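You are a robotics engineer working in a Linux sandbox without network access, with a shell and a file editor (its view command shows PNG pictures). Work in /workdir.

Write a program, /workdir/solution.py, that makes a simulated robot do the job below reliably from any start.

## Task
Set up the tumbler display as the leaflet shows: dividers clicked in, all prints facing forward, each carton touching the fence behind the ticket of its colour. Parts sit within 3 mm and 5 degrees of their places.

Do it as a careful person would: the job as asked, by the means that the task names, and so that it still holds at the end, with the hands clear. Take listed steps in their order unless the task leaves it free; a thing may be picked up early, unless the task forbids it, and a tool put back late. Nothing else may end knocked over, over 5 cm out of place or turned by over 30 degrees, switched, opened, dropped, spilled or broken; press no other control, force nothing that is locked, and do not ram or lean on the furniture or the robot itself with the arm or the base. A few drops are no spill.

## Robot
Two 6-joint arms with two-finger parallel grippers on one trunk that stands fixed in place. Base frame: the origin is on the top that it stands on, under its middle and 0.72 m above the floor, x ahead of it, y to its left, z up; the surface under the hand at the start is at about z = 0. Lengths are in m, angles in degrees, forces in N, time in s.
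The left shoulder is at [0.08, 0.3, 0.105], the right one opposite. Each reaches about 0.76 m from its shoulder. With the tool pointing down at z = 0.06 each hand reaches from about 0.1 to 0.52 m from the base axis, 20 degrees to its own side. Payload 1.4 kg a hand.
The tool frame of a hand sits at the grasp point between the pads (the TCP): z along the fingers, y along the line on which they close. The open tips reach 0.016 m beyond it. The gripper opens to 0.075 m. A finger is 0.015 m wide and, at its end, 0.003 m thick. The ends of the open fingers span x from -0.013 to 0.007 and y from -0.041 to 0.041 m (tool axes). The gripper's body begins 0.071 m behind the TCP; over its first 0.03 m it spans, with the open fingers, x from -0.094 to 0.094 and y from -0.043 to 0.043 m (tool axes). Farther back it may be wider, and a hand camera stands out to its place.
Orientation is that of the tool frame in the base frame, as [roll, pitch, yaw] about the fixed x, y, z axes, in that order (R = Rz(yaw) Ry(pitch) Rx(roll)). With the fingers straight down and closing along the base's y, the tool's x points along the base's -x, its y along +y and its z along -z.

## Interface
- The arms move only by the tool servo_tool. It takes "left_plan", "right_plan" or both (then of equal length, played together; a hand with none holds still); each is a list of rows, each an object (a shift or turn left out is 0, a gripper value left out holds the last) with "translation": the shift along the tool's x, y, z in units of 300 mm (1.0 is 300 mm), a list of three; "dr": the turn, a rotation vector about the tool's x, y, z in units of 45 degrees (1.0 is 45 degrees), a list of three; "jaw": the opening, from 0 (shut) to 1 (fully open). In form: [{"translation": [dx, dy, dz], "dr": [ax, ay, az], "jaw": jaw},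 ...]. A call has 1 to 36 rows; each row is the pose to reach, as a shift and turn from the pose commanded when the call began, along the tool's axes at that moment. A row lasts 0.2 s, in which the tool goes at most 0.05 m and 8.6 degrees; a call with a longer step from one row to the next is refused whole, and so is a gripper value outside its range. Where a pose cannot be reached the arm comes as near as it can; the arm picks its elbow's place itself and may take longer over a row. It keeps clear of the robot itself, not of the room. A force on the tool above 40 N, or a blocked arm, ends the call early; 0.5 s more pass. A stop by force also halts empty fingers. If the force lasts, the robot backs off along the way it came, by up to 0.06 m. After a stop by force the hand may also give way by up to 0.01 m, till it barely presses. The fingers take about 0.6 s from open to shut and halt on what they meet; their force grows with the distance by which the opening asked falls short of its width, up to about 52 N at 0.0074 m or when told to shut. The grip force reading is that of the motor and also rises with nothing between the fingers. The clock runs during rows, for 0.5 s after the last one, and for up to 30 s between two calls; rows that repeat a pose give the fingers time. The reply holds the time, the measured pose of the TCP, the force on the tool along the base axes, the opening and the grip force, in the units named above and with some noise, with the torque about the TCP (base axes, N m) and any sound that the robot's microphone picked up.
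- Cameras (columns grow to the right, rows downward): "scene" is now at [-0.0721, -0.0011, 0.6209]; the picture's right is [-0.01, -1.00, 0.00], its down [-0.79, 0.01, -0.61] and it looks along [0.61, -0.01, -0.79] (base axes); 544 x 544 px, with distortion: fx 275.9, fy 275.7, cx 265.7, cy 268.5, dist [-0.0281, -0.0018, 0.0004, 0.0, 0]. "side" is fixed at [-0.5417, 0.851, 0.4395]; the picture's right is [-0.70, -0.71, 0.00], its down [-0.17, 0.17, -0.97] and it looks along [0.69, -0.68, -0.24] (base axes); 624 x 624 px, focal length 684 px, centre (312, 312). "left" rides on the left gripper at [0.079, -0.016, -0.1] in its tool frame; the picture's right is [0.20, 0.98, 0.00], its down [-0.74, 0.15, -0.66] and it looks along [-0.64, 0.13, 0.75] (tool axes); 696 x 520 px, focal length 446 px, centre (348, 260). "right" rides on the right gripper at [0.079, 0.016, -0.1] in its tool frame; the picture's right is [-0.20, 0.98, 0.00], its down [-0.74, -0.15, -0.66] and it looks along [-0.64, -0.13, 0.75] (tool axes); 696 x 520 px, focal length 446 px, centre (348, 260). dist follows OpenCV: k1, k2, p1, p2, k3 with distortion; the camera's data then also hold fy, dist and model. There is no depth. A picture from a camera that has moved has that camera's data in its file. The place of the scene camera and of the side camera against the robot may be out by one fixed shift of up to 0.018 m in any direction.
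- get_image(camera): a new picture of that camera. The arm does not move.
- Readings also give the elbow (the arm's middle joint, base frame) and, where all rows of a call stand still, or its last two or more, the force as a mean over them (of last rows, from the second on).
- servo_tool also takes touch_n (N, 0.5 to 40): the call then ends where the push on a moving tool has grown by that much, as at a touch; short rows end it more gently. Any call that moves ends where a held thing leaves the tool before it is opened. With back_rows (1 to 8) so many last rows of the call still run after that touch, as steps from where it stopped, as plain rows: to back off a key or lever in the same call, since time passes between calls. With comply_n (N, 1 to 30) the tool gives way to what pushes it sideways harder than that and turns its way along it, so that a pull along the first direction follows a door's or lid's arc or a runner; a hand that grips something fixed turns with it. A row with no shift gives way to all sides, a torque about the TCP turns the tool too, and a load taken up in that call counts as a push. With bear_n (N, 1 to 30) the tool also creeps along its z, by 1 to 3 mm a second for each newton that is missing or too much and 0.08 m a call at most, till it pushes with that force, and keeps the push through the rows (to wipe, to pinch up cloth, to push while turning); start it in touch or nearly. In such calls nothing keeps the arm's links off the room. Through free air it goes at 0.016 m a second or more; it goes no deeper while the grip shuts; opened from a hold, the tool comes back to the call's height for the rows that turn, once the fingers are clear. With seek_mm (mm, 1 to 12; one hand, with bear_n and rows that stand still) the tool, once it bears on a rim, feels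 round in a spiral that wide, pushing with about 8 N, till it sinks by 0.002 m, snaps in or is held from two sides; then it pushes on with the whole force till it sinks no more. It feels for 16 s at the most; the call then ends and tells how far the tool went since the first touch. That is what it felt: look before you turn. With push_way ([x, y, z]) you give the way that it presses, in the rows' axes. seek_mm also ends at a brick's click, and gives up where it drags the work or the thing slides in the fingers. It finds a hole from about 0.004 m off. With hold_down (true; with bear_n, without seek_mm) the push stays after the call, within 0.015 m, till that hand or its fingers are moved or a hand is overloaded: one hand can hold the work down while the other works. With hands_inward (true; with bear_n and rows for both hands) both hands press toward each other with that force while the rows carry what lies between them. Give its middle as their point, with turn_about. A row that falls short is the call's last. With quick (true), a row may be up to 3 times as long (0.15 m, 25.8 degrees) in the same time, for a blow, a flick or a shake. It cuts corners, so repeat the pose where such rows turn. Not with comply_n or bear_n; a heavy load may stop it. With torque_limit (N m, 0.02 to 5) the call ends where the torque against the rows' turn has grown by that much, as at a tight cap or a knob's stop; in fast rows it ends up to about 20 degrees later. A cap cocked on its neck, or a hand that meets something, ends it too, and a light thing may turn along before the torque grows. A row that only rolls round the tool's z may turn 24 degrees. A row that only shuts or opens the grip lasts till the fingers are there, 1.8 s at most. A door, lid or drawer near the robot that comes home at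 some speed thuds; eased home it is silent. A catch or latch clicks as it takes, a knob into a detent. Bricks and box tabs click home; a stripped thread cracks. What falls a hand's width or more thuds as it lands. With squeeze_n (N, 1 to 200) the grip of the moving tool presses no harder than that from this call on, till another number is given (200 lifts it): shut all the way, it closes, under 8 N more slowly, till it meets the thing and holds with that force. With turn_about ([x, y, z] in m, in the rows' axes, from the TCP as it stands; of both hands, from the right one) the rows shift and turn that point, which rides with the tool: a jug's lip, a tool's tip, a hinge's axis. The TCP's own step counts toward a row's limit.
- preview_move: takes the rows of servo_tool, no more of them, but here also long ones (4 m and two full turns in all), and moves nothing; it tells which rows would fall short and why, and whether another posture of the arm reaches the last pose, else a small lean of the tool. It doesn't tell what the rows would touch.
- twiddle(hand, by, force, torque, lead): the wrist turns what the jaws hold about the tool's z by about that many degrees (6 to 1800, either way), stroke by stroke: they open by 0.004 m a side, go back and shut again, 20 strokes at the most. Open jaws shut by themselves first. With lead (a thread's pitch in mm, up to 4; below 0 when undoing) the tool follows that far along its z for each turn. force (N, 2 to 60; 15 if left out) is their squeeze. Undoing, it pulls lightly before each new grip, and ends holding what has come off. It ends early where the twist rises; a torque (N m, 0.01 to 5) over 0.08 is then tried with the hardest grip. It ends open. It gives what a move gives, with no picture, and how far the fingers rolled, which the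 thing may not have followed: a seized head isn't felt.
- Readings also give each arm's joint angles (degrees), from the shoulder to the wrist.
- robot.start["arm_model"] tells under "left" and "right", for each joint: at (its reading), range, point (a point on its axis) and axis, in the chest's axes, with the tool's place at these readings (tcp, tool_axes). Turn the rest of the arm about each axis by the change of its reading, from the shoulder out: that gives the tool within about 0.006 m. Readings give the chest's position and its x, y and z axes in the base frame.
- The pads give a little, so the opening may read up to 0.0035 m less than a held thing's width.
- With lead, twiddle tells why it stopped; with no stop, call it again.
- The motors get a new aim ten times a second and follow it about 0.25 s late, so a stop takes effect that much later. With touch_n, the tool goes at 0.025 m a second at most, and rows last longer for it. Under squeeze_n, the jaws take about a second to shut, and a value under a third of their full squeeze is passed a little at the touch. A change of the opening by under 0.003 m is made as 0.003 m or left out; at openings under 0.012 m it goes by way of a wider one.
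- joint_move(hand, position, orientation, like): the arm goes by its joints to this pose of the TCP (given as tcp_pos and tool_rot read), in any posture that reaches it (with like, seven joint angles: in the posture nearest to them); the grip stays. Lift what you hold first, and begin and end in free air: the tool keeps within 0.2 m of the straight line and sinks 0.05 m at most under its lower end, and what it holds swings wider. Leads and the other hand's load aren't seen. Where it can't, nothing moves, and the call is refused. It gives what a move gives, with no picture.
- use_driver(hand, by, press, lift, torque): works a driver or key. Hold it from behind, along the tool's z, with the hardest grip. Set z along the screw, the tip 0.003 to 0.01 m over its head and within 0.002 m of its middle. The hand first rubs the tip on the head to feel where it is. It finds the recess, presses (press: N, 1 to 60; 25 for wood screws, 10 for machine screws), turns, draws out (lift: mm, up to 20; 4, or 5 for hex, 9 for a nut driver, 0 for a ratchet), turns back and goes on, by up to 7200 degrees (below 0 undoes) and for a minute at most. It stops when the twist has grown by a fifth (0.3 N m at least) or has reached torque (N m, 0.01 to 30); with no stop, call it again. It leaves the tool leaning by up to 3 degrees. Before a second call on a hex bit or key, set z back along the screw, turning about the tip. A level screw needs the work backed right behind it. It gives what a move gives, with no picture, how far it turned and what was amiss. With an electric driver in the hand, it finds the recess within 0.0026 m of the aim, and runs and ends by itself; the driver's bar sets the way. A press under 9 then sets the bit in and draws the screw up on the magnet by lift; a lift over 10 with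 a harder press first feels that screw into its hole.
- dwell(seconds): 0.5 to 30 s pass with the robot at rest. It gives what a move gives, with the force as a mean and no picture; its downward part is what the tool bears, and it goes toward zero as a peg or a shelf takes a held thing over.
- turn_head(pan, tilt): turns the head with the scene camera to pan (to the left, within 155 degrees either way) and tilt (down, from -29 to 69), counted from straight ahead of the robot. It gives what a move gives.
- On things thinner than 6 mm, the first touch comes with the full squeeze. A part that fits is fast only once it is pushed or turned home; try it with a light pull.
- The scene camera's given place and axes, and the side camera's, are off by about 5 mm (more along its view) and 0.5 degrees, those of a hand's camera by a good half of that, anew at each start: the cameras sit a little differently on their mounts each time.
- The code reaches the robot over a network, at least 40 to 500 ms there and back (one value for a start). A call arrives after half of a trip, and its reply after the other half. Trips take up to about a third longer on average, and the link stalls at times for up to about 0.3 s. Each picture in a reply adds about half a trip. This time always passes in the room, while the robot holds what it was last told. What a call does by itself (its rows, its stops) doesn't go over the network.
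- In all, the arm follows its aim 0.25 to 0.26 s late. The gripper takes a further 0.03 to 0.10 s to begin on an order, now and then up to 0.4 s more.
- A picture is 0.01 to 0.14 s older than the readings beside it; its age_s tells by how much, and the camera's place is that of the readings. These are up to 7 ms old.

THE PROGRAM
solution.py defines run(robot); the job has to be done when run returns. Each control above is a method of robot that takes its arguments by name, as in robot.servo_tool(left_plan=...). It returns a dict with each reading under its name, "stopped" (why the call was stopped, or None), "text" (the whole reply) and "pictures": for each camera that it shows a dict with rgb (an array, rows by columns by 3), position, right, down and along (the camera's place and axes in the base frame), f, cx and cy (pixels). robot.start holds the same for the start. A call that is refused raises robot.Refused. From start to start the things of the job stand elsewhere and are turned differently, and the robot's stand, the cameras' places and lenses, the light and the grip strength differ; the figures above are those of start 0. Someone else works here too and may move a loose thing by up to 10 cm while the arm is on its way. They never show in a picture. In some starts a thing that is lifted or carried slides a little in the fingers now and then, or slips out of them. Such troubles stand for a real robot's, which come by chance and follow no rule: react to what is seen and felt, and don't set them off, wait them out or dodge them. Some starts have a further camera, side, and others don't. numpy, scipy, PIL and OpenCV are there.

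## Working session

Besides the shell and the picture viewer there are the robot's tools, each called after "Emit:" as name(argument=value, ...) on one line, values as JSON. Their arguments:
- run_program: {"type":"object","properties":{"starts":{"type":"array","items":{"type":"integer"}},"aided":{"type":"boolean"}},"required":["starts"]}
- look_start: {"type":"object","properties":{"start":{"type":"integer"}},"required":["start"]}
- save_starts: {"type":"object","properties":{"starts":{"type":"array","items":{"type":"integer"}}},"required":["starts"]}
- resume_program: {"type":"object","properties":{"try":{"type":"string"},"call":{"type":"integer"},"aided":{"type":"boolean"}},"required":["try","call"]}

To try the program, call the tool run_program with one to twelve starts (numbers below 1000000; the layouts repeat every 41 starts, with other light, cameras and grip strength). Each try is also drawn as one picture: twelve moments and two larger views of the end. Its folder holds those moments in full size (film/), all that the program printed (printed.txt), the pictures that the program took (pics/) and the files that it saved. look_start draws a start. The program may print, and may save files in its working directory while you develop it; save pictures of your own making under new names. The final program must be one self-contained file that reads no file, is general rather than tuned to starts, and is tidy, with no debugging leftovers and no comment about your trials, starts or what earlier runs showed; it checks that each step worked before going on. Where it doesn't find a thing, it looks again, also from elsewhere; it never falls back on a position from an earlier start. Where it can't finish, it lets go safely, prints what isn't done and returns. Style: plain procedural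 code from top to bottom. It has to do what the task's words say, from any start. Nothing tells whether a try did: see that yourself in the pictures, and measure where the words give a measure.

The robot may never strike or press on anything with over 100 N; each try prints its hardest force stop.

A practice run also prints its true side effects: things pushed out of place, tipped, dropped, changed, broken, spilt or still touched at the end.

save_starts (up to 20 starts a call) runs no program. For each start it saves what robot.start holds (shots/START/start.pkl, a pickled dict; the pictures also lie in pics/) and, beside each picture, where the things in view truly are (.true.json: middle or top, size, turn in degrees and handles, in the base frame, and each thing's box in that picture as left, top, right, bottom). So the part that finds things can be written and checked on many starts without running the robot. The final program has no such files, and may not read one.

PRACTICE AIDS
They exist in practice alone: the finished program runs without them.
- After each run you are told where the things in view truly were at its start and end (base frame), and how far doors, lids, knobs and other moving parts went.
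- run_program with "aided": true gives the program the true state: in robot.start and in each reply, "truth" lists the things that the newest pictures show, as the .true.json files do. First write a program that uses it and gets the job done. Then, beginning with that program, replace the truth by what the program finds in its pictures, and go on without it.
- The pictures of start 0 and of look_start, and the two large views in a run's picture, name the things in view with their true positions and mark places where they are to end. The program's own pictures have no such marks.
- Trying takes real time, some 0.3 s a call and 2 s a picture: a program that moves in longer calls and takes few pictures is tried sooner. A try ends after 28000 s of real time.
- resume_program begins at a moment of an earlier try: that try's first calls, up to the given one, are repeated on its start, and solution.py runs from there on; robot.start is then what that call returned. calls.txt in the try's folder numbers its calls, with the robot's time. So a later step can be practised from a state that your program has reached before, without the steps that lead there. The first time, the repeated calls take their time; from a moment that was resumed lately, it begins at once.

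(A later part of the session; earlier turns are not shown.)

```bash
cd /workdir; cat src/b_shapes.py src/c_vision.py src/d_belief.py
```

```text
# ---------------------------------------------------------------- shapes of the things
# In mm, in a frame at the middle of a thing's foot: x along it, z up, its front toward -y.

SIZE = {'deck': (250, 172, 18), 'header': (210, 4, 190), 'divider': (108, 4, 56), 'fence': (210, 3, 36),
        'ticket': (48, 3, 38), 'carton': (56, 56, 125)}
RIDGE = ((224, 12, 38), (0, 72, 0))
# Slots in the deck: middle, length along x and y, and height of the rim.
DECK_SLOTS = ([(0, 72, 211.4, 5.2, 38), (0, -52, 211.6, 4.2, 18)]
              + [(x, 8, 5.2, 81.2, 18) for x in (-99, -33, 33, 99)] + [(x, -75, 49.3, 4.2, 18) for x in (-66, 0, 66)])


def ring(x, y, length, width, z):
    corners = [(x + a * length / 2, y + b * width / 2, z) for a, b in ((-1, -1), (1, -1), (1, 1), (-1, 1))]
    return [(corners[i - 1], corners[i]) for i in range(4)]


def box_edges(size, at=(0, 0, 0)):
    low, high = ring(at[0], at[1], *size[:2], at[2]), ring(at[0], at[1], *size[:2], at[2] + size[2])
    return low + high + [(a[0], b[0]) for a, b in zip(low, high)]


def shape(edges, blocks, step=4, darks=()):
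    """Points along the edges with their directions, and the solid blocks.
    A dark edge has a dark hollow to its left, seen from above."""
    points, ways, dark = [], [], []
    for k, (a, b) in enumerate(np.array(list(edges) + list(darks), float)):
        n = max(1, int(norm(b - a) / step))
        points += [a + (b - a) * (i + 0.5) / n for i in range(n)]
        ways += [(b - a) / norm(b - a)] * n
        dark += [k >= len(edges)] * n
    return {'points': np.array(points) * MM, 'ways': np.array(ways), 'dark': np.array(dark), 'blocks': blocks}


def plate(size, radius=0, tab=None):
    """An upright plate with round upper corners, which may stand on a tab (length, height)."""
    length, thick, height = size
    foot, low = tab or (length, 0)
    half = [(0, 0), (foot / 2, 0), (foot / 2, low), (length / 2, low)]
    half += [(length / 2 - radius * (1 - np.cos(a)), height - radius * (1 - np.sin(a))) for a in np.arange(4) * 30 * DEG]
    half.append((0, height))
    lines = [(a, b) for a, b in zip(half, half[1:]) if a != b]
    edges = [((k * a[0], y, a[1]), (k * b[0], y, b[1])) for a, b in lines for k in (-1, 1) for y in (-thick / 2, thick / 2)]
    corners = {half[1], half[3], half[-2]} - ({half[-2]} if radius else set())
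    edges += [((k * x, -thick / 2, z), (k * x, thick / 2, z)) for x, z in corners for k in (-1, 1)]
    blocks = [((min(foot, length - 2 * radius), thick, height), (0, 0, 0)),
              ((length, thick, height - low - radius), (0, 0, low))]
    return shape(edges, blocks[:2 if radius else 1], 2 + length / 100)


def joined(parts):
    """One shape for several, each at its pose."""
    return {'points': np.vstack([carry(T, part['points']) for part, T in parts]),
            'ways': np.vstack([part['ways'] @ T[:3, :3].T for part, T in parts]),
            'dark': np.concatenate([part['dark'] for part, _ in parts])}


def block(size, at=(0, 0, 0)):
    return shape(box_edges(size, at), [(size, at)], 3)


SHAPES = {
    'deck': shape(box_edges(SIZE['deck']) + box_edges((224, 12, 20), (0, 72, 18)) + [((-125, -64, 18), (125, -64, 18))],
                  [(SIZE['deck'], (0, 0, 0)), RIDGE], 5, sum((ring(*slot) for slot in DECK_SLOTS), [])),
    'header': plate(SIZE['header']),
    'divider': plate(SIZE['divider'], 11.5, (80, 10)),
    'fence': plate(SIZE['fence'], 5),
    'ticket': plate(SIZE['ticket']),
    'carton': block(SIZE['carton']),
    'header rack': block((227, 71, 21), (0, -22.5, 0)),
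    'divider rack': block((100, 150, 15.5)),
    'ticket rack': block((192, 26, 15)),
    'leaflet stand': shape([((-210, 0, 0), (210, 0, 0))], []),
    'leaflet': block((420, 3, 306)),
    'spot': shape(ring(0, 0, 200, 200, 20) + ring(0, 0, 70, 70, 20), []),
}

# Room to stay out of: the brackets at the racks' ends, and what may stand behind the header's rack and the leaflet.
KEEP_OUT = {'header rack': [((271, 24, 11), (0, -22.5, 0)), ((700, 400, 150), (-100, 320, 0))],
            'divider rack': [((24, 194, 11), (0, 0, 0))], 'ticket rack': [((236, 22, 11), (0, 0, 0))],
            'leaflet': [((420, 250, 306), (0, 125, 0))]}
LEAFLET_LEAN = turn(0, -30 * DEG)
# The parts that stand in each rack, with the places of their slots.
RACKS = {'header rack': {'header': shift(z=0.005), 'fence': shift(0, -0.046, 0.005)},
         'divider rack': {f'divider {k + 1}': shift(0, 0.04 * k - 0.06, 0.006) for k in range(4)},
         'ticket rack': {f'ticket {k + 1}': shift(0.062 * (k - 1), 0, 0.005) for k in range(3)},
         'leaflet stand': {'leaflet': LEAFLET_LEAN}}

# ---------------------------------------------------------------- fitting shapes to pictures

WAYS = 8
FINGER_PARTS = [[(5, 0, 16), (6.3, 3, 16), (-7, 0, 16), (-7, 3, 16), (6.3, 7.5, -11), (6.3, 0, -11), (-29, 0, -11)],
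                [(6.3, 7.5, -11), (6.3, 0, -11), (-29, 0, -11), (6.5, 29, -62), (6.5, 0, -62), (-70, 0, -62)]]


def make_view(picture):
    """Prepares a picture: straightened, with the distance to the nearest edge of each direction
    and with the depth up to which each pixel has a free view."""
    rgb = np.ascontiguousarray(picture['rgb'], np.uint8)
    K = np.array([[picture['f'], 0, picture['cx']], [0, picture.get('fy', picture['f']), picture['cy']], [0, 0, 1]])
    clear = np.zeros(rgb.shape[:2], np.uint8)
    clear[4:-4, 4:-4] = 1
    if picture.get('dist') is not None:
        rgb, clear = (cv2.undistort(a, K, np.array(picture['dist'], float)) for a in (rgb, clear))
    smooth = cv2.GaussianBlur(rgb.astype(np.float32), (0, 0), 0.8)
    tone = np.sqrt(smooth + 12) * 0.2
    gx, gy = cv2.Sobel(tone, -1, 1, 0) / 4, cv2.Sobel(tone, -1, 0, 1) / 4
    best = (gx * gx + gy * gy).argmax(2)[..., None]
    gx, gy = (np.take_along_axis(g, best, 2)[..., 0] for g in (gx, gy))
    weak = max(0.03, 3.5 * np.median(np.hypot(gx, gy)))
    edge = cv2.Canny((gx * 4000).astype(np.int16), (gy * 4000).astype(np.int16), weak * 4000, weak * 6500,
                     L2gradient=True) > 0
    way = np.arctan2(gy, gx) * WAYS / np.pi
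    far = [cv2.distanceTransform((~(edge & (np.abs((way - k + WAYS / 2) % WAYS - WAYS / 2) < 0.85))).astype(np.uint8),
                                 cv2.DIST_L2, 3) for k in range(WAYS)]
    T = pose(np.c_[picture['right'], picture['down'], picture['along']], picture['position'])
    return {'rgb': smooth, 'tone': tone, 'far': np.stack(far), 'weak': weak, 'K': K, 'T': T,
            'free': clear * np.float32(9)}


def project(view, points):
    """Pixels of points that are given in the camera's frame."""
    return points[..., :2] / np.maximum(points[..., 2:], 0.005) * np.diag(view['K'])[:2] + view['K'][:2, 2]


def pixel(image, uv):
    """The image's values at these pixels; the border stands for what lies outside."""
    u = np.clip(np.rint(uv[..., 0]), 0, image.shape[1] - 1).astype(int)
    v = np.clip(np.rint(uv[..., 1]), 0, image.shape[0] - 1).astype(int)
    return image[v, u]


def mask_fingers(view, mount, width):
    mask = np.zeros(view['free'].shape, np.uint8)
    for part in FINGER_PARTS:
        for side in (-1, 1):
            corners = (np.array(part) * MM + (0, width / 2, 0)) * (1, side, 1)
            cv2.fillConvexPoly(mask, cv2.convexHull(project(view, carry(inv(mount), corners)).astype(np.int32)), 1)
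    mask[455:] = 1
    view['free'][cv2.dilate(mask, np.ones((9, 9))) > 0] = 0


def mask_balls(view, centres, radii):
    """Marks what lies behind these balls (in the camera's frame) as hidden."""
    depth = np.full_like(view['free'], 9)
    for k in np.argsort(-centres[:, 2]):
        if centres[k, 2] > 0.5 * norm(centres[k]):
            size = view['K'][0, 0] * (radii[k] + 0.004) * norm(centres[k]) / centres[k, 2] ** 2
            cv2.circle(depth, project(view, centres[k]).astype(int).tolist(), int(size) + 1, centres[k, 2], -1)
    view['free'] = np.minimum(view['free'], depth)


def hidden(points, eye, boxes):
    """Which of the points the boxes hide from the eye."""
    out = np.zeros(len(points), bool)
    for to_box, half in boxes:
        p = carry(to_box, points)
        ray = carry(to_box, eye[None]) - p + 1e-12
        a, b = (0.0001 - half - p) / ray, (half - 0.0001 - p) / ray
        enter, leave = np.minimum(a, b).max(1), np.maximum(a, b).min(1)
        out |= (enter < leave) & (leave > 0) & (enter < 1)
    return out


def small_moves(v):
    """Poses for many shifts v[:, :3] and rotation vectors v[:, 3:]."""
    T = shift(*v[:, :3].T)
    T[:, :3, :3] = Rotation.from_rotvec(v[:, 3:]).as_matrix()
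    return T


def in_sight(view, model, T, boxes):
    """The model's points that the camera can see with the thing at T, in its frame: which, where, and normals."""
    points = carry(T, model['points'])
    uv = project(view, points)
    along = project(view, points + model['ways'] @ T[:3, :3].T * MM) - uv
    normals = along[:, ::-1] * (1, -1) / (norm(along, axis=1)[:, None] + 1e-9)
    seen = (points[:, 2] > 0.02) & (points[:, 2] < pixel(view['free'], uv))
    seen &= norm(along, axis=1) * points[:, 2] > 0.135 * MM * view['K'][0, 0]
    seen[seen] = ~hidden(model['points'][seen], inv(T)[:3, 3], boxes)
    return np.flatnonzero(seen), uv[seen], normals[seen]


def edge_offsets(view, uv, normals, dark, reach):
    """How far along its normal each point lies from an edge in the picture, and whether there is one."""
    steps = np.arange(-reach - 1.5, reach + 1.6, 0.5)
    at = (uv[:, None] + steps[:, None] * normals[:, None]).astype(np.float32)
    side = (normals[:, None, ::-1] * (1.2, -1.2)).astype(np.float32)
    line = sum(cv2.remap(view['tone'], at + k * side, None, cv2.INTER_LINEAR, borderMode=cv2.BORDER_REPLICATE)
               for k in (-1, 0, 1)) / 3
    change = line[:, 4:] - line[:, :-4]
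    strength = np.where(dark[:, None], -change.mean(2), np.sqrt((change ** 2).mean(2)))
    steps, mid = steps[3:-3], strength[:, 1:-1]
    peak = (mid >= strength[:, :-2]) & (mid > strength[:, 2:]) & (mid > 0.6 * view['weak'])
    k = (peak * np.sqrt(np.abs(mid)) * np.exp(-(steps / reach) ** 2)).argmax(1)
    rows = np.arange(len(k))
    a, b, c = strength[rows, k], strength[rows, k + 1], strength[rows, k + 2]
    return steps[k] + np.clip(0.25 * (a - c) / (a - 2 * b + c - 1e-9), -0.5, 0.5), peak[rows, k]


def refine(view, model, T, spread, z, boxes):
    """Draws the model onto the edges near it. The pose is T moved by spread @ z, with z of unit variance."""
    info, share, count = np.eye(len(z)), 0.0, 0
    for reach in (5, 3.5, 2.5, 2):
        now = T @ nudge(spread @ z)
        k, uv, normals = in_sight(view, model, now, boxes)
        if len(k) < 8:
            return z, info, 0.0, 0
        offsets, found = edge_offsets(view, uv, normals, model['dark'][k], reach)
        tries = T @ small_moves((z + 0.001 * np.eye(len(z))) @ spread.T)
        J = ((project(view, carry(tries, model['points'][k])) - uv) * normals).sum(2).T / 0.001
        step = np.zeros(len(z))
        for _ in range(4):
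            miss = offsets - J @ step
            weight = found / (1 + (miss * 4 / reach) ** 2) / (1 + len(k) / 150)
            info = np.eye(len(z)) + J.T @ (J * weight[:, None])
            step = np.linalg.solve(info, J.T @ (weight * offsets) - z)
        z = z + step
        share, count = np.mean(found * np.exp(-(offsets - J @ step) ** 2 / 2)), len(k)
    return z, info, share, count


def fit(view, model, T, spread, boxes):
    """Finds a thing near the pose T in the camera's frame; the columns of spread are its likely errors.
    The boxes, in the thing's frame, may hide it. Gives z, its information, the share of the
    edge points that were found and their number."""
    n = spread.shape[1]
    k, uv, normals = in_sight(view, model, T, boxes)
    if len(k) < 8:
        return np.zeros(n), np.eye(n), 0.0, 0
    some = RANDOM.permutation(len(k))[:160]
    points = model['points'][k[some]].astype(np.float32)
    ways = np.rint(np.arctan2(normals[some, 1], normals[some, 0]) * WAYS / np.pi).astype(int) % WAYS
    J = (project(view, carry(T @ small_moves(0.01 * spread.T), points)) - uv[some]).reshape(n, -1) / 0.01
    sizes, axes = np.linalg.eigh(J @ J.T / len(some))
    sizes = np.sqrt(np.maximum(sizes, 1e-9))
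    axes, sizes = axes[:, sizes > 0.5], sizes[sizes > 0.5]
    rows, columns = view['free'].shape
    caution = 0.003 + 0.35 / len(k)
    far = np.where(view['free'] > carry(T, points)[:, 2].mean(), view['far'], -1).reshape(-1, columns)
    Z, blur = np.zeros((1, len(sizes))), max(sizes.max(initial=0), 2.0)
    scatter, many = np.full(len(sizes), 1.3), 3000 if blur > 8 else 600
    while blur > 2:
        blur = max(min(blur * 0.5, 16), 2)
        Z = np.vstack([Z, Z[RANDOM.integers(len(Z), size=many)] + RANDOM.normal(size=(many, len(sizes))) * scatter])
        at = project(view, carry((T @ small_moves(Z @ (spread @ axes).T)).astype(np.float32), points))
        at[..., 1] = np.clip(at[..., 1], 0, rows - 1) + ways * rows
        distance = pixel(far, at)
        score = np.where(distance < 0, 0.3, np.maximum(0, 1 - distance / (2 * blur))).mean(1) - caution * (Z * Z).sum(1)
        order = np.argsort(-score)[:300]
        kept = []
        for i in order:
            if len(kept) < 12 and all(norm((Z[i] - Z[j]) * sizes) > blur for j in kept):
                kept.append(i)
        Z, scatter, many = Z[kept], np.minimum(0.55 * blur / sizes, 0.7), 1200
    fits = [refine(view, model, T, spread, axes @ z, boxes) for z in Z[:4]]
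    return max(fits, key=lambda f: f[2] * min(1, f[3] / len(k)) ** 0.5 - caution * f[0] @ f[0])


def finger_shape(hand, width):
    """The edges of the two fingers that stand out against the room in the hand's camera, in the tool's frame."""
    edges = []
    for side in (-1, 1):
        lines = [((6.1, 3.4, 12.5), (6.3, 7, -8)), ((6.3, 8.9, -14.5), (6.5, 19, -39))]
        if side * SIDE[hand] * 0.01625 < width / 2 - 0.004:
            lines += [((2.8, 0, 16.1), (-4.9, 0, 16)), ((-9.7, 0.1, 12.5), (-38.9, 1.1, -23.2))]
        for k, line in enumerate(lines):
            line = (np.array(line) + (0, width / 2 / MM, 0)) * (1, side, 1)
            edges.append(line[::side if k > 1 else -side])
    return shape([], [], 1.5, edges)

# ---------------------------------------------------------------- what is known of the room
# A Kalman filter holds the errors of the arms' joints and the poses of the cameras and the things.
# Each thing rides on another ('on'): on the table (None), a rack, the deck or a hand.

THINGS = {}
ARMS = {}
WORLD = {'robot': None, 'errors': np.zeros((0, 0)), 'unknown': [], 'stuck': []}
JOINT_ERRORS = np.array([0.8, 0.7, 1.2, 1.6, 1.4, 2.6]) * DEG
JOINT_DRIFT = np.array([0.2, 0.2, 0.25, 0.35, 0.35, 0.35]) * DEG
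TOOL_DRIFT = 3.5 * MM
# Usual doubts, in mm along and degrees about the three axes.
IN_HAND = (1.0, 0.3, 1.0, 0.3, 1.0, 0.3)
SLID = (8, 0.3, 10, 0.5, 7, 0.5)
ON_TABLE = (2, 2, 0, 0, 0, 1.5)
IN_SLOT = (0.5, 0.5, 0.5, 2.5, 0.5, 0.3)
# Mass (kg) and its middle for the links, by the frame that they ride in; how far each joint bends for a N m.
MASSES = {1: (1.5, (0, 0, 0.13)), 2: (1.0, (-0.02, 0, 0.13)), 3: (0.45, (-0.04, 0, 0.04)), 5: (0.9, (0, 0, 0.05))}
FLEX = np.array([0.05, 0.06, 0.2, 0.3, 0.5, 0.5]) * DEG


def new_slot():
    WORLD['errors'] = np.pad(WORLD['errors'], (0, 6))
    return slice(len(WORLD['errors']) - 6, len(WORLD['errors']))


def doubt(name, sizes):
    """Adds to the uncertainty of a thing: mm along and degrees about its own axes."""
    slot = THINGS[name]['slot']
    WORLD['errors'][slot, slot] += np.diag((np.array(sizes) * np.repeat([MM, DEG], 3)) ** 2)


def set_thing(name, on, at, sizes, **more):
    """Puts a thing at a pose on another, with this uncertainty."""
    if name not in THINGS:
        THINGS[name] = {'slot': new_slot(), 'shape': None, 'kind': None}
    THINGS[name].update(on=on, at=at, **more)
    WORLD['errors'][THINGS[name]['slot']] = WORLD['errors'][:, THINGS[name]['slot']] = 0
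    doubt(name, sizes)


def displace(name, v, sizes):
    """Allows for a thing having been moved by about v, along and about its own axes."""
    THINGS[name]['at'] = THINGS[name]['at'] @ nudge(v)
    doubt(name, sizes)


def sag(hand, q):
    """How far the joints bend, unseen by their motors, under the arm's weight."""
    frames, J = joint_frames(hand, q), jacobian(hand, q)
    torque = np.zeros(np.shape(q))
    for k, (mass, middle) in MASSES.items():
        lever = carry(frames[k], np.array([middle])) - frames[6][..., None, :3, 3]
        rise = J[..., 2, :] + J[..., 3, :] * lever[..., 1] - J[..., 4, :] * lever[..., 0]
        torque -= 9.81 * mass * rise * (np.arange(6) <= k)
    return FLEX * torque


def true_angles(hand):
    return ARMS[hand]['q'] + ARMS[hand]['bias'] + sag(hand, ARMS[hand]['q'])


def motor_angles(hand, q):
    return q - ARMS[hand]['bias'] - sag(hand, q)


def pose_of(name):
    if name is None:
        return np.eye(4)
    if name in HANDS:
        return fk(name, true_angles(name))
    return pose_of(THINGS[name]['on']) @ THINGS[name]['at']


def outward(T):
    """Turns small shifts and turns in the frame T into those of the outer frame."""
    R = T[:3, :3]
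    return np.block([[R, np.cross(T[:3, 3], R.T).T], [np.zeros((3, 3)), R]])


def errors_of(name):
    """How each error in the filter shifts and turns a thing, in the base frame."""
    if name is None:
        return np.zeros((6, len(WORLD['errors'])))
    if name in HANDS:
        A = errors_of(None)
        A[:, ARMS[name]['slot']] = outward(shift(*pose_of(name)[:3, 3])) @ jacobian(name, true_angles(name))
        return A
    A = errors_of(THINGS[name]['on'])
    A[:, THINGS[name]['slot']] = outward(pose_of(name))
    return A


def boxes_of(names):
    return [box(pose_of(name), *part) for name in names if THINGS[name]['shape']
            for part in THINGS[name]['shape']['blocks']]


def riders_of(name):
    return [part for part, thing in THINGS.items() if thing['on'] == name and thing['kind']]


def slid(name, sizes):
    """Allows for a held part having moved between the pads, by mm and degrees along the tool's axes."""
    A, slot = outward(inv(THINGS[name]['at'])), THINGS[name]['slot']
    WORLD['errors'][slot, slot] += A @ np.diag((np.array(sizes) * np.repeat([MM, DEG], 3)) ** 2) @ A.T


def locate(view, name, widely=True):
    """Looks for a thing in a view, near where it should be, and learns from it. Tells whether it is there.
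    A held part counts as having slid if it fits clearly better that way."""
    camera, here = view['camera'], pose_of(name)
    T = inv(pose_of(camera)) @ here
    A = outward(inv(here)) @ (errors_of(name) - errors_of(camera))
    boxes = [(to_box @ here, half) for to_box, half in boxes_of(THINGS)]
    model = joined([(THINGS[name]['shape'], np.eye(4))]
                   + [(THINGS[part]['shape'], THINGS[part]['at']) for part in riders_of(name) if name != 'deck'])
    fits = []
    for sliding in (False, True):
        P = WORLD['errors'].copy()
        spread = np.linalg.cholesky(A @ P @ A.T + np.diag(np.repeat([0.05 * MM, 0.03 * DEG], 3) ** 2))
        z, info, share, seen = fit(view, model, T, spread, boxes) if widely else refine(view, model, T, spread, np.zeros(6), boxes)
        fits.append((share - (0.003 + 0.35 / (seen + 8)) * z @ z - sliding * (0.04 + 7 / (seen + 1)), P, spread, z, info, share, seen))
        if sliding or THINGS[name]['on'] not in HANDS or not THINGS[name]['kind'] or fits[0][0] > 0.88:
            break
        slid(name, SLID)
    _, P, spread, z, info, share, seen = max(fits, key=lambda f: f[0])
    found = (share - 0.45) * seen ** 0.5 >= 1.6 and seen >= 18 and z @ z < 40
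    WORLD['errors'] = fits[0][1]
    DEV.located(view, name + '~' * (P is not fits[0][1]), model, T, T @ nudge(spread @ z), boxes, share, seen, z, found)  #D
    if found:
        gain = P @ A.T @ inv(spread).T
        for _ in range(2):
            left = twist(inv(T) @ (T @ nudge(spread @ z))) - twist(inv(T) @ inv(pose_of(camera)) @ pose_of(name))
            change = gain @ np.linalg.solve(spread, left)
            for thing in THINGS.values():
                thing['at'] = thing['at'] @ nudge(change[thing['slot']])
            for arm in ARMS.values():
                arm['bias'] = arm['bias'] + change[arm['slot']]
        WORLD['errors'] = P - gain @ (np.eye(6) - inv(info)) @ gain.T
    return found


def take_view(eye):
    """A picture from the scene camera or from a hand's. The joints' errors drift as an arm moves."""
    view = make_view(WORLD['robot'].get_image(camera=eye)['pictures'][eye])
    view['camera'], view['bare'] = eye + ' camera', view['free'].copy()
    if eye in HANDS:
        ARMS[eye]['q'] = angles_near(eye, view['T'] @ inv(camera_mount(eye)), ARMS[eye]['q'])
        mask_fingers(view, THINGS[view['camera']]['at'], ARMS[eye]['width'])
    else:
        THINGS['head']['at'] = view['T']
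    for hand, arm in ARMS.items():
        moved = norm(arm['q'] - arm['seen']) / DEG
        J = jacobian(hand, arm['q'])
        spread = np.c_[np.diag(JOINT_DRIFT), np.linalg.solve(J.T @ J + 1e-4 * np.eye(6), J[:3].T) * TOOL_DRIFT * min(1, moved / 30)]
        WORLD['errors'][arm['slot'], arm['slot']] += spread @ spread.T * (0.15 * (moved > 0.2) + min(1, moved / 30))
        arm['seen'] = arm['q']
        if hand != eye:
            centres, radii = arm_balls(hand, true_angles(hand), hand_balls(hand, arm['width']))
            mask_balls(view, carry(inv(pose_of(view['camera'])), centres), radii)
    return view
```

```bash
cd /workdir; cat src/e_motion.py src/f_looking.py src/g_grasps.py
```

```text
# ---------------------------------------------------------------- moving an arm

ROOM = [box(shift(z=-1), (4000, 4000, 1000)), box(shift(-0.04), (150, 80, 700)), box(np.eye(4), (100, 100, 100))]
PARKED = {hand: np.array([-25 * SIDE[hand], -30, 72, 48, 0, 0]) * DEG for hand in HANDS}
STIFFNESS = np.array([80, 80, 80, 10, 10, 10])
SHORT = 'the arm did not get there'
EMPTY = 0.0012
WEIGHT = {'header': 0.45, 'carton': 1.0}
RESERVE = np.array([0, 0, 6, 0, 6, 0]) * DEG
FRICTION = np.array([0.12, 0.25, 0.14, 0.16, 0.18, 0.16]) * DEG


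class Trouble(Exception):
    """A step did not work."""


def other(hand):
    return HANDS[1 - HANDS.index(hand)]


def read(reply):
    for hand, arm in ARMS.items():
        R = Rotation.from_euler('xyz', reply[hand + '_tool_rot'], degrees=True).as_matrix()
        q = (np.array(reply[hand + '_joint angles'])[[0, 1, 3, 4, 5, 6]] - (0, 0, 0, 0, 90, 0)) * DEG
        q[[0, 4, 5]] *= SIDE[hand]
        arm['q'] = angles_near(hand, pose(R, reply[hand + '_tcp_pos']), q)
        arm['width'] = reply[hand + '_gripper_width']
        arm['force'] = np.array(reply[hand + '_contact_force'])


def check_grips():
    """Notes a part that has left the fingers as lost somewhere under them."""
    for hand in HANDS:
        for name in riders_of(hand):
            if ARMS[hand]['width'] < max(EMPTY, SIZE[THINGS[name]['kind']][1] * MM - 0.008):
                here = pose_of(name)
                set_thing(name, None, place(*here[:2, 3], yaw_of(here)), ON_TABLE, lost=True)
                raise Trouble(f'the {name} slipped out of the fingers')


def send(hand, aims, opening=None, **options):
    """Gives the motors these angles, a row each. Tells why the arm stopped early, if it did.
    After a row that fell short, the aim is known only roughly until the arm next rests in free air."""
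    arm = ARMS[hand]
    for first in range(0, len(aims), 36):
        part = aims[first:first + 36]
        steps = [twist(inv(fk(hand, arm['aim'])) @ T) for T in fk(hand, part)]
        rows = [{'translation': list(v[:3] / 0.3), 'dr': list(v[3:] / (45 * DEG))} for v in steps]
        if opening is not None:
            rows[0]['jaw'] = float(np.clip(opening / OPENING, 0, 1))
        reply = WORLD['robot'].servo_tool(**{hand + '_plan': rows}, **options)
        DEV.sent(hand, part, opening, options, reply)  #D
        read(reply)
        short = re.search(r'out of reach.*?row (\d+)', reply['text'])
        if reply['stopped']:
            arm['aim'] = arm['q']
        elif short:
            arm.update(aim=np.vstack([arm['aim'], part])[:int(short[1]) + 1][-2:].mean(0), adrift=True)
        else:
            arm['aim'] = part[-1]
        arm['heard'] += reply['text']
        check_grips()
        if reply['stopped'] or short:
            DEV.say('  stopped:', reply['stopped'], [x for x in reply['text'].splitlines() if 'short' in x])  #D
            return reply['stopped'] or SHORT
    return None


def in_rows(hand, way, step, angle):
    """Spaces rows along a finely sampled way, so that the tool goes at most a step and an angle from row to row."""
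    D = inv(fk(hand, way[:-1])) @ fk(hand, way[1:])
    turns = Rotation.from_matrix(D[:, :3, :3]).magnitude()
    count = np.r_[0, np.cumsum(np.maximum(norm(D[:, :3, 3], axis=1) / step, turns / (angle * DEG)) + 1e-6)]
    marks = np.linspace(0, count[-1], int(count[-1]) + 2)[1:]
    return np.stack([np.interp(marks, count, angles) for angles in way.T], 1)


def drive(hand, way, step=0.008, angle=3, pushes=0, **options):
    """Takes the arm through true joint angles. The soft joints' aim leads by their friction and by their load:
    what the hand holds, and the pushes that it is to give (forces, and torques about the origin)."""
    arm, tools = ARMS[hand], fk(hand, way)
    pushes = pushes + np.zeros((len(way), 6))
    for name in riders_of(hand):
        kind = THINGS[name]['kind']
        middle = (tools @ THINGS[name]['at'] @ shift(z=SIZE[kind][2] * MM / 2))[:, :3, 3]
        pushes += np.c_[0 * middle + (0, 0, 1), np.cross(middle, (0, 0, 1))] * WEIGHT.get(kind, 0)
    pushes[:, 3:] -= np.cross(tools[:, :3, 3], pushes[:, :3])
    way = motor_angles(hand, way) + arm['trim'] + np.einsum('nij,ni->nj', jacobian(hand, way), pushes) / STIFFNESS
    aims = [arm['aim']]
    for before, now in zip(np.vstack([arm['aim'] - FRICTION * arm['lead'], way]), way):
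        arm['lead'] = np.clip(arm['lead'] + (now - before) / (0.06 * DEG), -1, 1)
        aims.append(np.clip(now + FRICTION * arm['lead'], LOW - RESERVE, HIGH + RESERVE))
    return send(hand, in_rows(hand, np.array(aims), step, angle), **options)


def reach(hand, T):
    """Joint angles for tool poses. Where the wrist cannot bend far enough, the tool leans outward about its TCP."""
    for _ in range(4):
        q = ik(hand, T)
        over = np.clip(q[..., 3] - ARMS[hand]['bias'][3] - HIGH[3] + DEG, 0, 6 * DEG)
        axis = shift(*T[..., :3, 3].T) @ turn(2, q[..., 0])
        T = axis @ turn(1, -0.7 * over) @ inv(axis) @ T
    return q


def between(A, B):
    """Poses along the straight line from A to B."""
    v = twist(inv(A) @ B)
    count = int(max(norm(v[:3]) / (4 * MM), norm(v[3:]) / DEG)) + 3
    return A @ small_moves(np.linspace(0, 1, count + 1)[1:, None] * v)


def glide(hand, goals, step=0.008, pushes=None, **options):
    """Takes the tool along straight lines through these poses, each with its push. With pushes, the first
    pose is where it should be already."""
    if pushes is None:
        goals, pushes = [pose_of(hand)] + goals, np.zeros((len(goals) + 1, 6))
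    lines = [between(A, B) for A, B in zip(goals, goals[1:])]
    way = reach(hand, np.concatenate(lines))
    if slack(way).min() < -7:
        raise Trouble('a pose is out of reach')
    pushes = np.vstack([np.linspace(a, b, len(line) + 1)[1:] for a, b, line in zip(pushes, pushes[1:], lines)])
    return drive(hand, way, step, pushes=pushes, **options)


def settle(hand, goal, point):
    """Takes the tool through free air to a pose, and trims the aim until the readings put a point that rides with
    the tool (base frame, at that pose) in its place."""
    arm = ARMS[hand]
    for _ in range(5):
        stop = glide(hand, [pose_of(hand), goal], 0.005, np.zeros((2, 6)))
        if stop and 'left the tool' not in stop:
            raise Trouble('the hand met something')
        miss = carry(pose_of(hand) @ inv(goal), point[None])[0] - point
        DEV.say('    settle', f(miss), g(arm['trim'] / DEG, 2))  #D
        if norm(miss) < 0.001:
            break
        arm['trim'] = np.clip(arm['trim'] + 0.7 * (ik(hand, goal) - true_angles(hand)), -0.8 * DEG, 0.8 * DEG)


def push(force, T):
    """A force along the axes of the frame T at its origin, as a force and a torque about the base frame's."""
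    force = T[:3, :3] @ force
    return np.r_[force, np.cross(T[:3, 3], force)]


def grip(hand, opening, squeeze=200):
    """Opens or shuts the fingers. Tells why they stopped early, if they did."""
    return send(hand, np.array([ARMS[hand]['aim']] * 3), opening, squeeze_n=squeeze)


def obstacles(*left_out):
    """Boxes for all that stands in the room, but for these things."""
    standing = [name for name, thing in THINGS.items() if thing['on'] not in HANDS and name not in left_out]
    zones = [box(pose_of(name), *zone) for name in standing for zone in KEEP_OUT.get(THINGS[name]['kind'], [])]
    return ROOM + boxes_of(standing) + zones + WORLD['unknown']


def load_balls(name):
    """Balls along the edges of a held thing, in the tool's frame."""
    points = THINGS[name]['shape']['points']
    points = points[np.unique(np.round(points / 0.025), axis=0, return_index=True)[1]]
    return np.c_[carry(THINGS[name]['at'], points), np.full(len(points), 0.003)]


def arm_boxes(hand, q):
    """The room that the other arm must leave to this one."""
    frames = joint_frames(hand, q)
    return [box(shift(*BASE[hand]), (130, 130, 150), (0, 0, -105)), box(frames[1], (150, 150, 350), (0, 0, -10)),
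            box(frames[2], (170, 140, 330), (-20, 0, -10)), box(frames[6], (260, 150, 300), (5, 0, -260))]


def clearance(hand, q, at_tool, boxes, others=True):
    """How far the arm at these angles is from the boxes and from what the robot keeps free round itself."""
    centres, radii = arm_balls(hand, q, at_tool)
    least = gap(centres, radii, boxes)
    tool, size = centres[..., -len(at_tool):, :], at_tool[:, 3]
    foot = tool - BASE[hand]
    foot[..., 2] = np.maximum(foot[..., 2], 0)
    frames = joint_frames(hand, q)
    least = np.minimum(least, ((frames[4][..., :3, 3] - BASE[hand]) * frames[0][..., :3, 0]).sum(-1) - 0.03)
    upper = carry(inv(frames[1]), tool)
    upper[..., 2] -= np.clip(upper[..., 2], 0, UPPER)
    least = np.minimum(least, (np.minimum(norm(foot, axis=-1) - 0.07, norm(upper, axis=-1) - 0.055) - size).min(-1))
    rest = true_angles(other(hand)) if others else PARKED[other(hand)]
    return np.minimum(least, gap(centres, radii, arm_boxes(other(hand), rest)))


def find_way(hand, start, goal, at_tool, boxes):
    """A way between two sets of joint angles that keeps clear of the room, and how clear it is all along."""
    need = min(0.015, *(clearance(hand, np.array([start, goal]), at_tool, boxes) - 0.003))
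    marks = np.r_[np.linspace(0, 1, 10)[1:] ** 2, np.linspace(1, 2, 9)[1:], 3 - np.linspace(1, 0, 10)[1:] ** 2]
    blend = np.maximum(0, 1 - np.abs(marks[:, None] - np.arange(4)))
    for scatters in ((0, 25, 15, 8, 30, 12, 6), (50, 30, 15, 8, 20, 10, 4), (70, 40, 25, 12, 30, 15, 6)) * 2:
        best = np.linspace(start, goal, 4)
        for attempt, scatter in enumerate(scatters):
            ways = np.repeat(best[None], 70 if scatter else 1, 0)
            noise = RANDOM.normal(size=(len(ways) - 1, 2, 6)) * 0.6 + RANDOM.normal(size=(len(ways) - 1, 1, 6)) * 0.8
            ways[1:, 1:3] = np.clip(ways[1:, 1:3] + noise * scatter * DEG * (0.5, 0.8, 0.8, 1, 0.6, 0.6),
                                    LOW + 6 * DEG, HIGH - 6 * DEG)
            gaps = clearance(hand, blend @ ways, at_tool, boxes)
            lengths = norm(np.diff(blend @ ways, axis=1, prepend=ways[:, :1]), axis=-1)
            risk = 2500 * np.maximum(0, 0.045 - gaps) ** 2 + 2000 * np.maximum(0, need + 0.001 - gaps)
            best = ways[(lengths * (1 + risk) + 0.02 * risk).sum(1).argmin()]
            way = np.vstack([np.linspace(a, b, 40, endpoint=False) for a, b in zip(best, best[1:])] + [goal])
            gaps = clearance(hand, way, at_tool, boxes)
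            if gaps.min() >= need and (attempt >= 3 or gaps[20:-20].min() > min(0.03, need + 0.012)):
                DEV.say('    travel', hand, attempt, 'gap', g(gaps[[0, 30, 60, 90, -1]] / MM, 0), g(gaps.min() / MM), g(goal / DEG, 0))  #D
                return way, gaps
    DEV.say('  no way', hand, g(gaps[::10] / MM, 0), g(start / DEG, 0), g(goal / DEG, 0))  #D
    raise Trouble('there is no clear way for the arm')


def travel(hand, goal, opening=None, wary=False):
    """Takes the arm to these true joint angles. The fingers shut to an opening before it, or open to it after.
    If wary, it stops short of a goal where the room is tight. Tells whether it went all the way."""
    arm = ARMS[hand]
    if opening is not None and opening < arm['width'] - 0.002:
        grip(hand, opening)
    at_tool = np.vstack([hand_balls(hand, arm['width'])] + [load_balls(name) for name in riders_of(hand)])
    arm['trim'] = np.zeros(6)
    for attempt in range(3):
        way, gaps = find_way(hand, true_angles(hand), goal, at_tool, obstacles() + boxes_of(riders_of(other(hand))))
        count = np.flatnonzero(gaps > 0.028).max(initial=0) + 1 if wary and gaps[-1] < 0.018 else len(way)
        stop = drive(hand, way[:count], np.clip(gaps[:count] * 0.9, 0.012, 0.044), 7.5)
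        arrived = not stop and np.abs(arm['aim'] - arm['q']).max() < 4 * DEG
        if arm.pop('adrift', False) or not (arrived or stop):
            arm['aim'] = arm['q'] + FRICTION * arm['lead']
        if arrived:
            break
        if attempt == 2 or stop not in (None, SHORT):
            raise Trouble(stop or SHORT)
    if opening is not None and opening > arm['width'] + 0.002 and count == len(way):
        grip(hand, opening)
    return count == len(way)


def parked(hand):
    return np.abs(true_angles(hand) - PARKED[hand]).max() < 10 * DEG


def park(hand):
    if not parked(hand):
        travel(hand, PARKED[hand])
# ---------------------------------------------------------------- looking at things

# How squarely a camera is to look at a thing's front or back, from and to.
ANYHOW, FACE_ON, EDGE_ON = (0, 1), (0.47, 1), (0, 0.4)


def look(eyes, *names):
    """Looks for these things with these cameras, the best view of each first; gives those that were found."""
    views, found = [take_view(eye) for eye in eyes], set()
    for name in names:
        for view in sorted(views, key=lambda view: blur(view, pose_of(view['camera']), name, boxes_of(THINGS))):
            if locate(view, name):
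                found.add(name)
                if 'votes' in THINGS[name]:
                    read_print(view, name)
    return found


def blur(view, camera, name, boxes, balls=None):
    """About how many mm a thing's pose stays in doubt after a picture from a camera at this pose."""
    here, model = pose_of(name), THINGS[name]['shape']
    T = inv(camera) @ here
    some = {key: model[key][::1 + len(model['points']) // 300] for key in ('points', 'ways')}
    k, uv, normals = in_sight(view, some, T, [(to_box @ here, half) for to_box, half in boxes])
    points = carry(T, some['points'][k])
    if balls is not None:
        centres, rays = carry(inv(camera), balls[0]), points / norm(points, axis=1)[:, None]
        along = np.clip(rays @ centres.T, 0, norm(points, axis=1)[:, None])
        free = (norm(along[..., None] * rays[:, None] - centres, axis=-1) > balls[1] + 0.005).all(1)
        points, normals = points[free], normals[free]
    a = np.c_[normals, -(normals * points[:, :2]).sum(1) / points[:, 2]] * view['K'][0, 0] / points[:, 2:] * MM
    J = np.c_[a, np.cross(points - T[:3, 3], a) / 0.06]
    return np.trace(inv(J.T @ J / (1 + len(J) / 150) + np.eye(6) / 100)) ** 0.5 + 0.2 * len(some['points']) / (len(J) + 5)


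def viewpoint(hand, names, facing, others=True):
    """How good the best safe view of these things is for a hand's camera (less is better), and the joint angles
    for it. The other arm counts as it stands, or as parked."""
    target = carry(pose_of(names[0]), THINGS[names[0]]['shape']['points']).mean(0)[None]
    q = RANDOM.uniform(LOW + 10 * DEG, HIGH - 10 * DEG, (100000, 6))
    q[:, 0] = np.arctan2(*(target[0] - BASE[hand])[1::-1]) + RANDOM.uniform(-1, 1, len(q))
    q[:, 3] = np.clip(RANDOM.uniform(90, 210, len(q)) * DEG - q[:, 1] - q[:, 2], LOW[3] + 0.15, HIGH[3] - 0.15)
    cameras = fk(hand, q) @ camera_mount(hand)
    x, y, z = carry(inv(cameras), target)[:, 0].T
    square = np.abs((cameras[:, :3, 3] - target) @ pose_of(names[0])[:3, 1]) / norm([x, y, z], axis=0)
    q = q[(square >= facing[0]) & (square <= facing[1]) & (np.abs(x) < 0.45 * z) & (np.abs(y + 0.2 * z) < 0.3 * z)
          & (z > 0.16) & (z < 0.55)][:4000]
    rest = true_angles(other(hand)) if others else PARKED[other(hand)]
    room = clearance(hand, q, hand_balls(hand, OPENING), obstacles() + boxes_of(riders_of(other(hand))), others)
    room *= gap(*arm_balls(hand, q, hand_balls(hand, OPENING)), arm_boxes(other(hand), rest)) > 0.06
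    q = q[room > max(0.012, min(0.04, 0.7 * room.max(initial=0)))][:200 if others else 80]
    view = {'K': ARMS[hand]['K'], 'free': np.pad(np.full((480, 656), 9.0), 20)}
    mask_fingers(view, camera_mount(hand), OPENING)
    balls = arm_balls(other(hand), rest, hand_balls(other(hand), ARMS[other(hand)]['width']))
    boxes = [b for b in boxes_of(THINGS) if gap(target[None], 0, [b]) < 0.2]
    costs = [sum(blur(view, camera, name, boxes, balls) for name in names) for camera in fk(hand, q) @ camera_mount(hand)]
    costs += 0.15 * norm(q - true_angles(hand), axis=1)
    DEV.say('    watch', hand, names, len(q), g(np.sort(costs)[:3], 2))  #D
    return (costs.min(), q[costs.argmin()]) if len(q) else (np.inf, None)


def best_eyes(name, facing):
    """The hands, the one first whose camera sees a part and its base better; one that is at work is preferred."""
    return sorted(HANDS, key=lambda hand: viewpoint(hand, (name, THINGS[name]['on']), facing, False)[0] * (1 + 0.3 * parked(hand)))


def watch(hand, *names, facing=ANYHOW):
    """Takes a hand to where its camera has a good view of these things. Tells whether there is such a place."""
    _, q = viewpoint(hand, names, facing)
    if q is not None:
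        travel(hand, q, OPENING)
    return q is not None


def approach(hand, goal, name, opening=None):
    """Takes the tool to a pose near a thing. Where the room is tight, it looks from a little way off first."""
    at = inv(pose_of(name)) @ goal
    if not travel(hand, reach(hand, goal), opening, wary=True):
        look([hand], THINGS[name]['on'] or name)
        travel(hand, reach(hand, pose_of(name) @ at), opening)

# ---------------------------------------------------------------- choosing grasps

# The steps of the leaflet: each part with its place along the deck, in mm.
LANES = {'yellow': -66, 'pink': 0, 'blue': 66}
STEPS = ([('header', 0)] + [('divider', x) for x in (-99, -33, 33, 99)] + [('fence', 0)]
         + [(kind, x) for kind in ('carton', 'ticket') for x in LANES.values()])
# For each kind of thing, in m and degrees: the opening to come with and to let go with, how far the hand stands
# back, how far it lifts, the length of the foot, its depth in the deck, the tilt and lean to go in with and how
# deep, and by how many mm and degrees it may seem off its place in the end.
HANDLING = {
    'header': dict(opening=0.03, loose=0.016, back=0.06, lift=0.027, foot=0.21, depth=0.031, tilt=4.5, lean=5,
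                   deep=0.006, within=(3, 3, 4, 5, 2, 3)),
    'divider': dict(opening=0.022, loose=0.014, back=0.045, lift=0.035, foot=0.08, depth=0.01, tilt=6, lean=7,
                    deep=0.006, within=(4, 4, 5, 7, 5, 5)),
    'fence': dict(opening=0.022, loose=0.012, back=0.04, lift=0.035, foot=0.21, depth=0.011, tilt=5, lean=5,
                  deep=0.006, within=(3, 3, 4, 9, 2, 3)),
    'ticket': dict(opening=0.02, loose=0.012, back=0.035, lift=0.035, foot=0.048, depth=0.011, tilt=7, lean=17,
                   deep=0.003, within=(3, 3, 4, 9, 5, 5)),
    'carton': dict(opening=0.075, loose=0.07, back=0.06, lift=0.03, foot=0.056, depth=0.0, tilt=9, lean=2.5,
                   within=(4.5, 2, 3, 5, 5, 4.5)),
    'deck': dict(opening=0.036, loose=0.03, back=0.04, lift=0.0)}

PRESS = {'divider': 26}


def homes(kind, x):
    """The place of a part on the deck; a plain part may go in either way round."""
    y, rim = {'header': (72, 38), 'divider': (8, 18), 'fence': (-52, 18), 'ticket': (-75, 18), 'carton': (-22.5, 18)}[kind]
    turns = {'divider': [90, -90], 'fence': [0, 180]}.get(kind, [0])
    return place(x * MM, y * MM, np.array(turns) * DEG, rim * MM - HANDLING[kind]['depth'])


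def parts_for(kind, x):
    """The parts that are still to be set and would do for a step."""
    return [name for name, thing in THINGS.items() if thing['kind'] == kind and not thing.get('done')
            and LANES.get(thing.get('colour'), x) == x]


def grasp_set(kind):
    """Poses of the tool on a thing, how much each is disliked, and the way back from it in the tool's axes.
    The deck is held by its ridge."""
    tilts = np.arange(-60, 61, 7.5)
    if kind == 'header':
        spots = [(x, 160, a) for x in np.linspace(-75, 75, 5) for a in tilts]
        spots += [(k * 80, z, k * a) for k in (-1, 1) for z in (70, 100, 130, 160) for a in np.arange(25, 101, 10)]
    else:
        xs, z = {'divider': (np.arange(-24, 25, 12), 38), 'fence': (np.arange(-82.5, 83, 16.5), 34), 'carton': ([0], 107),
                 'ticket': ([-6, 0, 6], 37), 'deck': (np.arange(-90, 91, 30), 38)}[kind]
        spots = [(x, z - 6 * abs(np.sin(a * DEG)) * (kind != 'deck'), a) for x in xs for a in tilts]
    faces = np.arange(0, 360, 90 if kind == 'carton' else 180) * DEG
    poses = np.array([shift(y=RIDGE[1][1] * MM * (kind == 'deck')) @ turn(2, face) @ shift(x * MM, 0, z * MM)
                      @ turn(1, np.pi + a * DEG) for x, z, a in spots for face in faces])
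    best = {'header': 35, 'fence': 45}.get(kind, 0)
    dislike = [abs(abs(x) - best) / SIZE[kind][0] + (a / 70) ** 2 * (0.2 if kind == 'header' else 1) for x, _, a in spots]
    body = hand_balls('right', 0)[FINGERS:] * (1, 0, 1, 1)
    free = gap(carry(poses, body[:, :3]), body[:, 3], [box(np.eye(4), SIZE[kind])]) > 0.003
    away = np.tile([0, 0, -HANDLING[kind]['back']], (len(poses), 1))
    aside = (kind == 'header') & (np.abs(poses[:, 0, 3]) > 0.078)
    away[aside] = poses[aside, 0, :3] * np.sign(poses[aside, :1, 3]) * 0.055
    return poses[free], np.repeat(dislike, len(faces))[free], shift(*away[free].T)


GRASPS = {kind: grasp_set(kind) for kind in HANDLING}


def entering(kind, end, side, at, tilt=1.0, lean=1.0):
    """The pose of a part against its place. It tilts to one end and leans to one side, so that one corner of its
    foot is the lowest; that corner is this far from where it is to end."""
    how = HANDLING[kind]
    corner = shift(end * how['foot'] / 2)
    return (corner @ shift(*at) @ turn(0, -side * lean * how['lean'] * DEG)
            @ turn(1, end * tilt * how['tilt'] * DEG) @ inv(corner))


# A ticket goes in leaning forward, for the hand has no room before the cartons. Then the opened
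# fingers stand it up, so that it drops home: they are where they would hold it in this pose.
TICKET_GUIDE = shift(0, -0.0025, 0.04) @ turn(0, 22 * DEG) @ shift(z=-0.03)
# The poses of the tool from which it nudges a plate upright, how much each is disliked, and the opening to come with.
FENCE_SPOTS = [(x, a, face) for x in np.linspace(-0.099, 0.099, 13) for a in (-0.5, -0.25, 0, 0.25, 0.5) for face in (0, np.pi)]
NUDGES = {'ticket': (TICKET_GUIDE @ GRASPS['ticket'][0], GRASPS['ticket'][1], 0.02),
          'fence': (np.array([shift(x, -0.009, 0.028) @ turn(0, 33 * DEG) @ turn(2, face) @ shift(z=0.007 * abs(a))
                              @ turn(1, np.pi + a) @ shift(z=-0.016) for x, a, face in FENCE_SPOTS]),
                    np.array([3 * abs(x) + a * a for x, a, _ in FENCE_SPOTS]), 0)}


def taking(kind, T):
    """The poses that the tool passes to take a thing at T, for each grasp."""
    G = T @ GRASPS[kind][0]
    return np.stack([G, G @ GRASPS[kind][2], shift(z=HANDLING[kind]['lift']) @ G])


def setting(kind, T, grasps=None):
    """The poses that the tool passes to set a part into its place T, for each grasp."""
    if kind == 'carton':
        seated, above = np.eye(4), entering(kind, 1, 1, (0.003, 0.008, 0.06), lean=0)
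    else:
        seated = TICKET_GUIDE if kind == 'ticket' else np.eye(4)
        above = entering(kind, 1, -1, (0, 0, 0.03 + HANDLING[kind]['depth']), 0, kind == 'ticket')
    G, _, away = grasps or GRASPS[kind]
    return np.stack([T @ seated @ G, T @ seated @ G @ away, T @ above @ G])


def ease(hand, poses, opening, boxes, press=0):
    """How easily the arm takes all poses along the first axis, and presses down in the first with a force:
    from 0 (just) to 1; below 0 it can't. In the second, where the hand stands back, the tool may lean."""
    q = ik(hand, poses)
    q[1, ..., 3] -= np.clip(q[1, ..., 3] - 75 * DEG, 0, 8 * DEG)
    score = np.minimum((slack(q - ARMS[hand]['bias']).min(0) - 1) / 20, 1)
    some = score > 0
    if press and some.any():
        aim = q[0, some] - press * jacobian(hand, q[0, some])[:, 2] / STIFFNESS
        room = clearance(hand, aim, hand_balls(hand, 0)[FINGERS:], ROOM[1:], False) / 0.015
        score[some] = np.minimum(score[some], np.minimum(slack(aim - ARMS[hand]['bias']) / 10 + 0.2, room))
    if boxes and some.any():
        balls = hand_balls(hand, opening)
        body = clearance(hand, q[:, some], balls[FINGERS:], boxes, False) / 0.015
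        fingers = (gap(carry(poses[:, some], balls[:FINGERS, :3]), balls[:FINGERS, 3], boxes) + 0.002) / 0.005
        score[some] = np.minimum(score[some], np.minimum(body, fingers).min(0))
    return score


def grasp_scores(name, sources, places):
    """For each hand, each pair of a source and a place, and each grasp: how well it brings a part there."""
    kind = THINGS[name]['kind']
    boxes, how = obstacles(name), HANDLING[kind]
    both = np.array([np.minimum(ease(hand, taking(kind, sources[:, None]), how['opening'], boxes),
                                ease(hand, setting(kind, places[:, None]), how['loose'], boxes, PRESS.get(kind)))
                     for hand in HANDS])
    tried = THINGS[name].setdefault('tried', np.zeros((2, 1, both.shape[-1])))
    return np.where(both > 0, np.sqrt(np.abs(both)) - 0.5 * GRASPS[kind][1] - tried, -np.inf)


def best_grasp(name, places):
    """The score, hand, grasp and place with which a part gets most easily to one of these places (base frame)."""
    scores = grasp_scores(name, pose_of(name)[None], places)
    hand, k, grasp = np.unravel_index(scores.argmax(), scores.shape)
    return scores.max(), HANDS[hand], grasp, k
```

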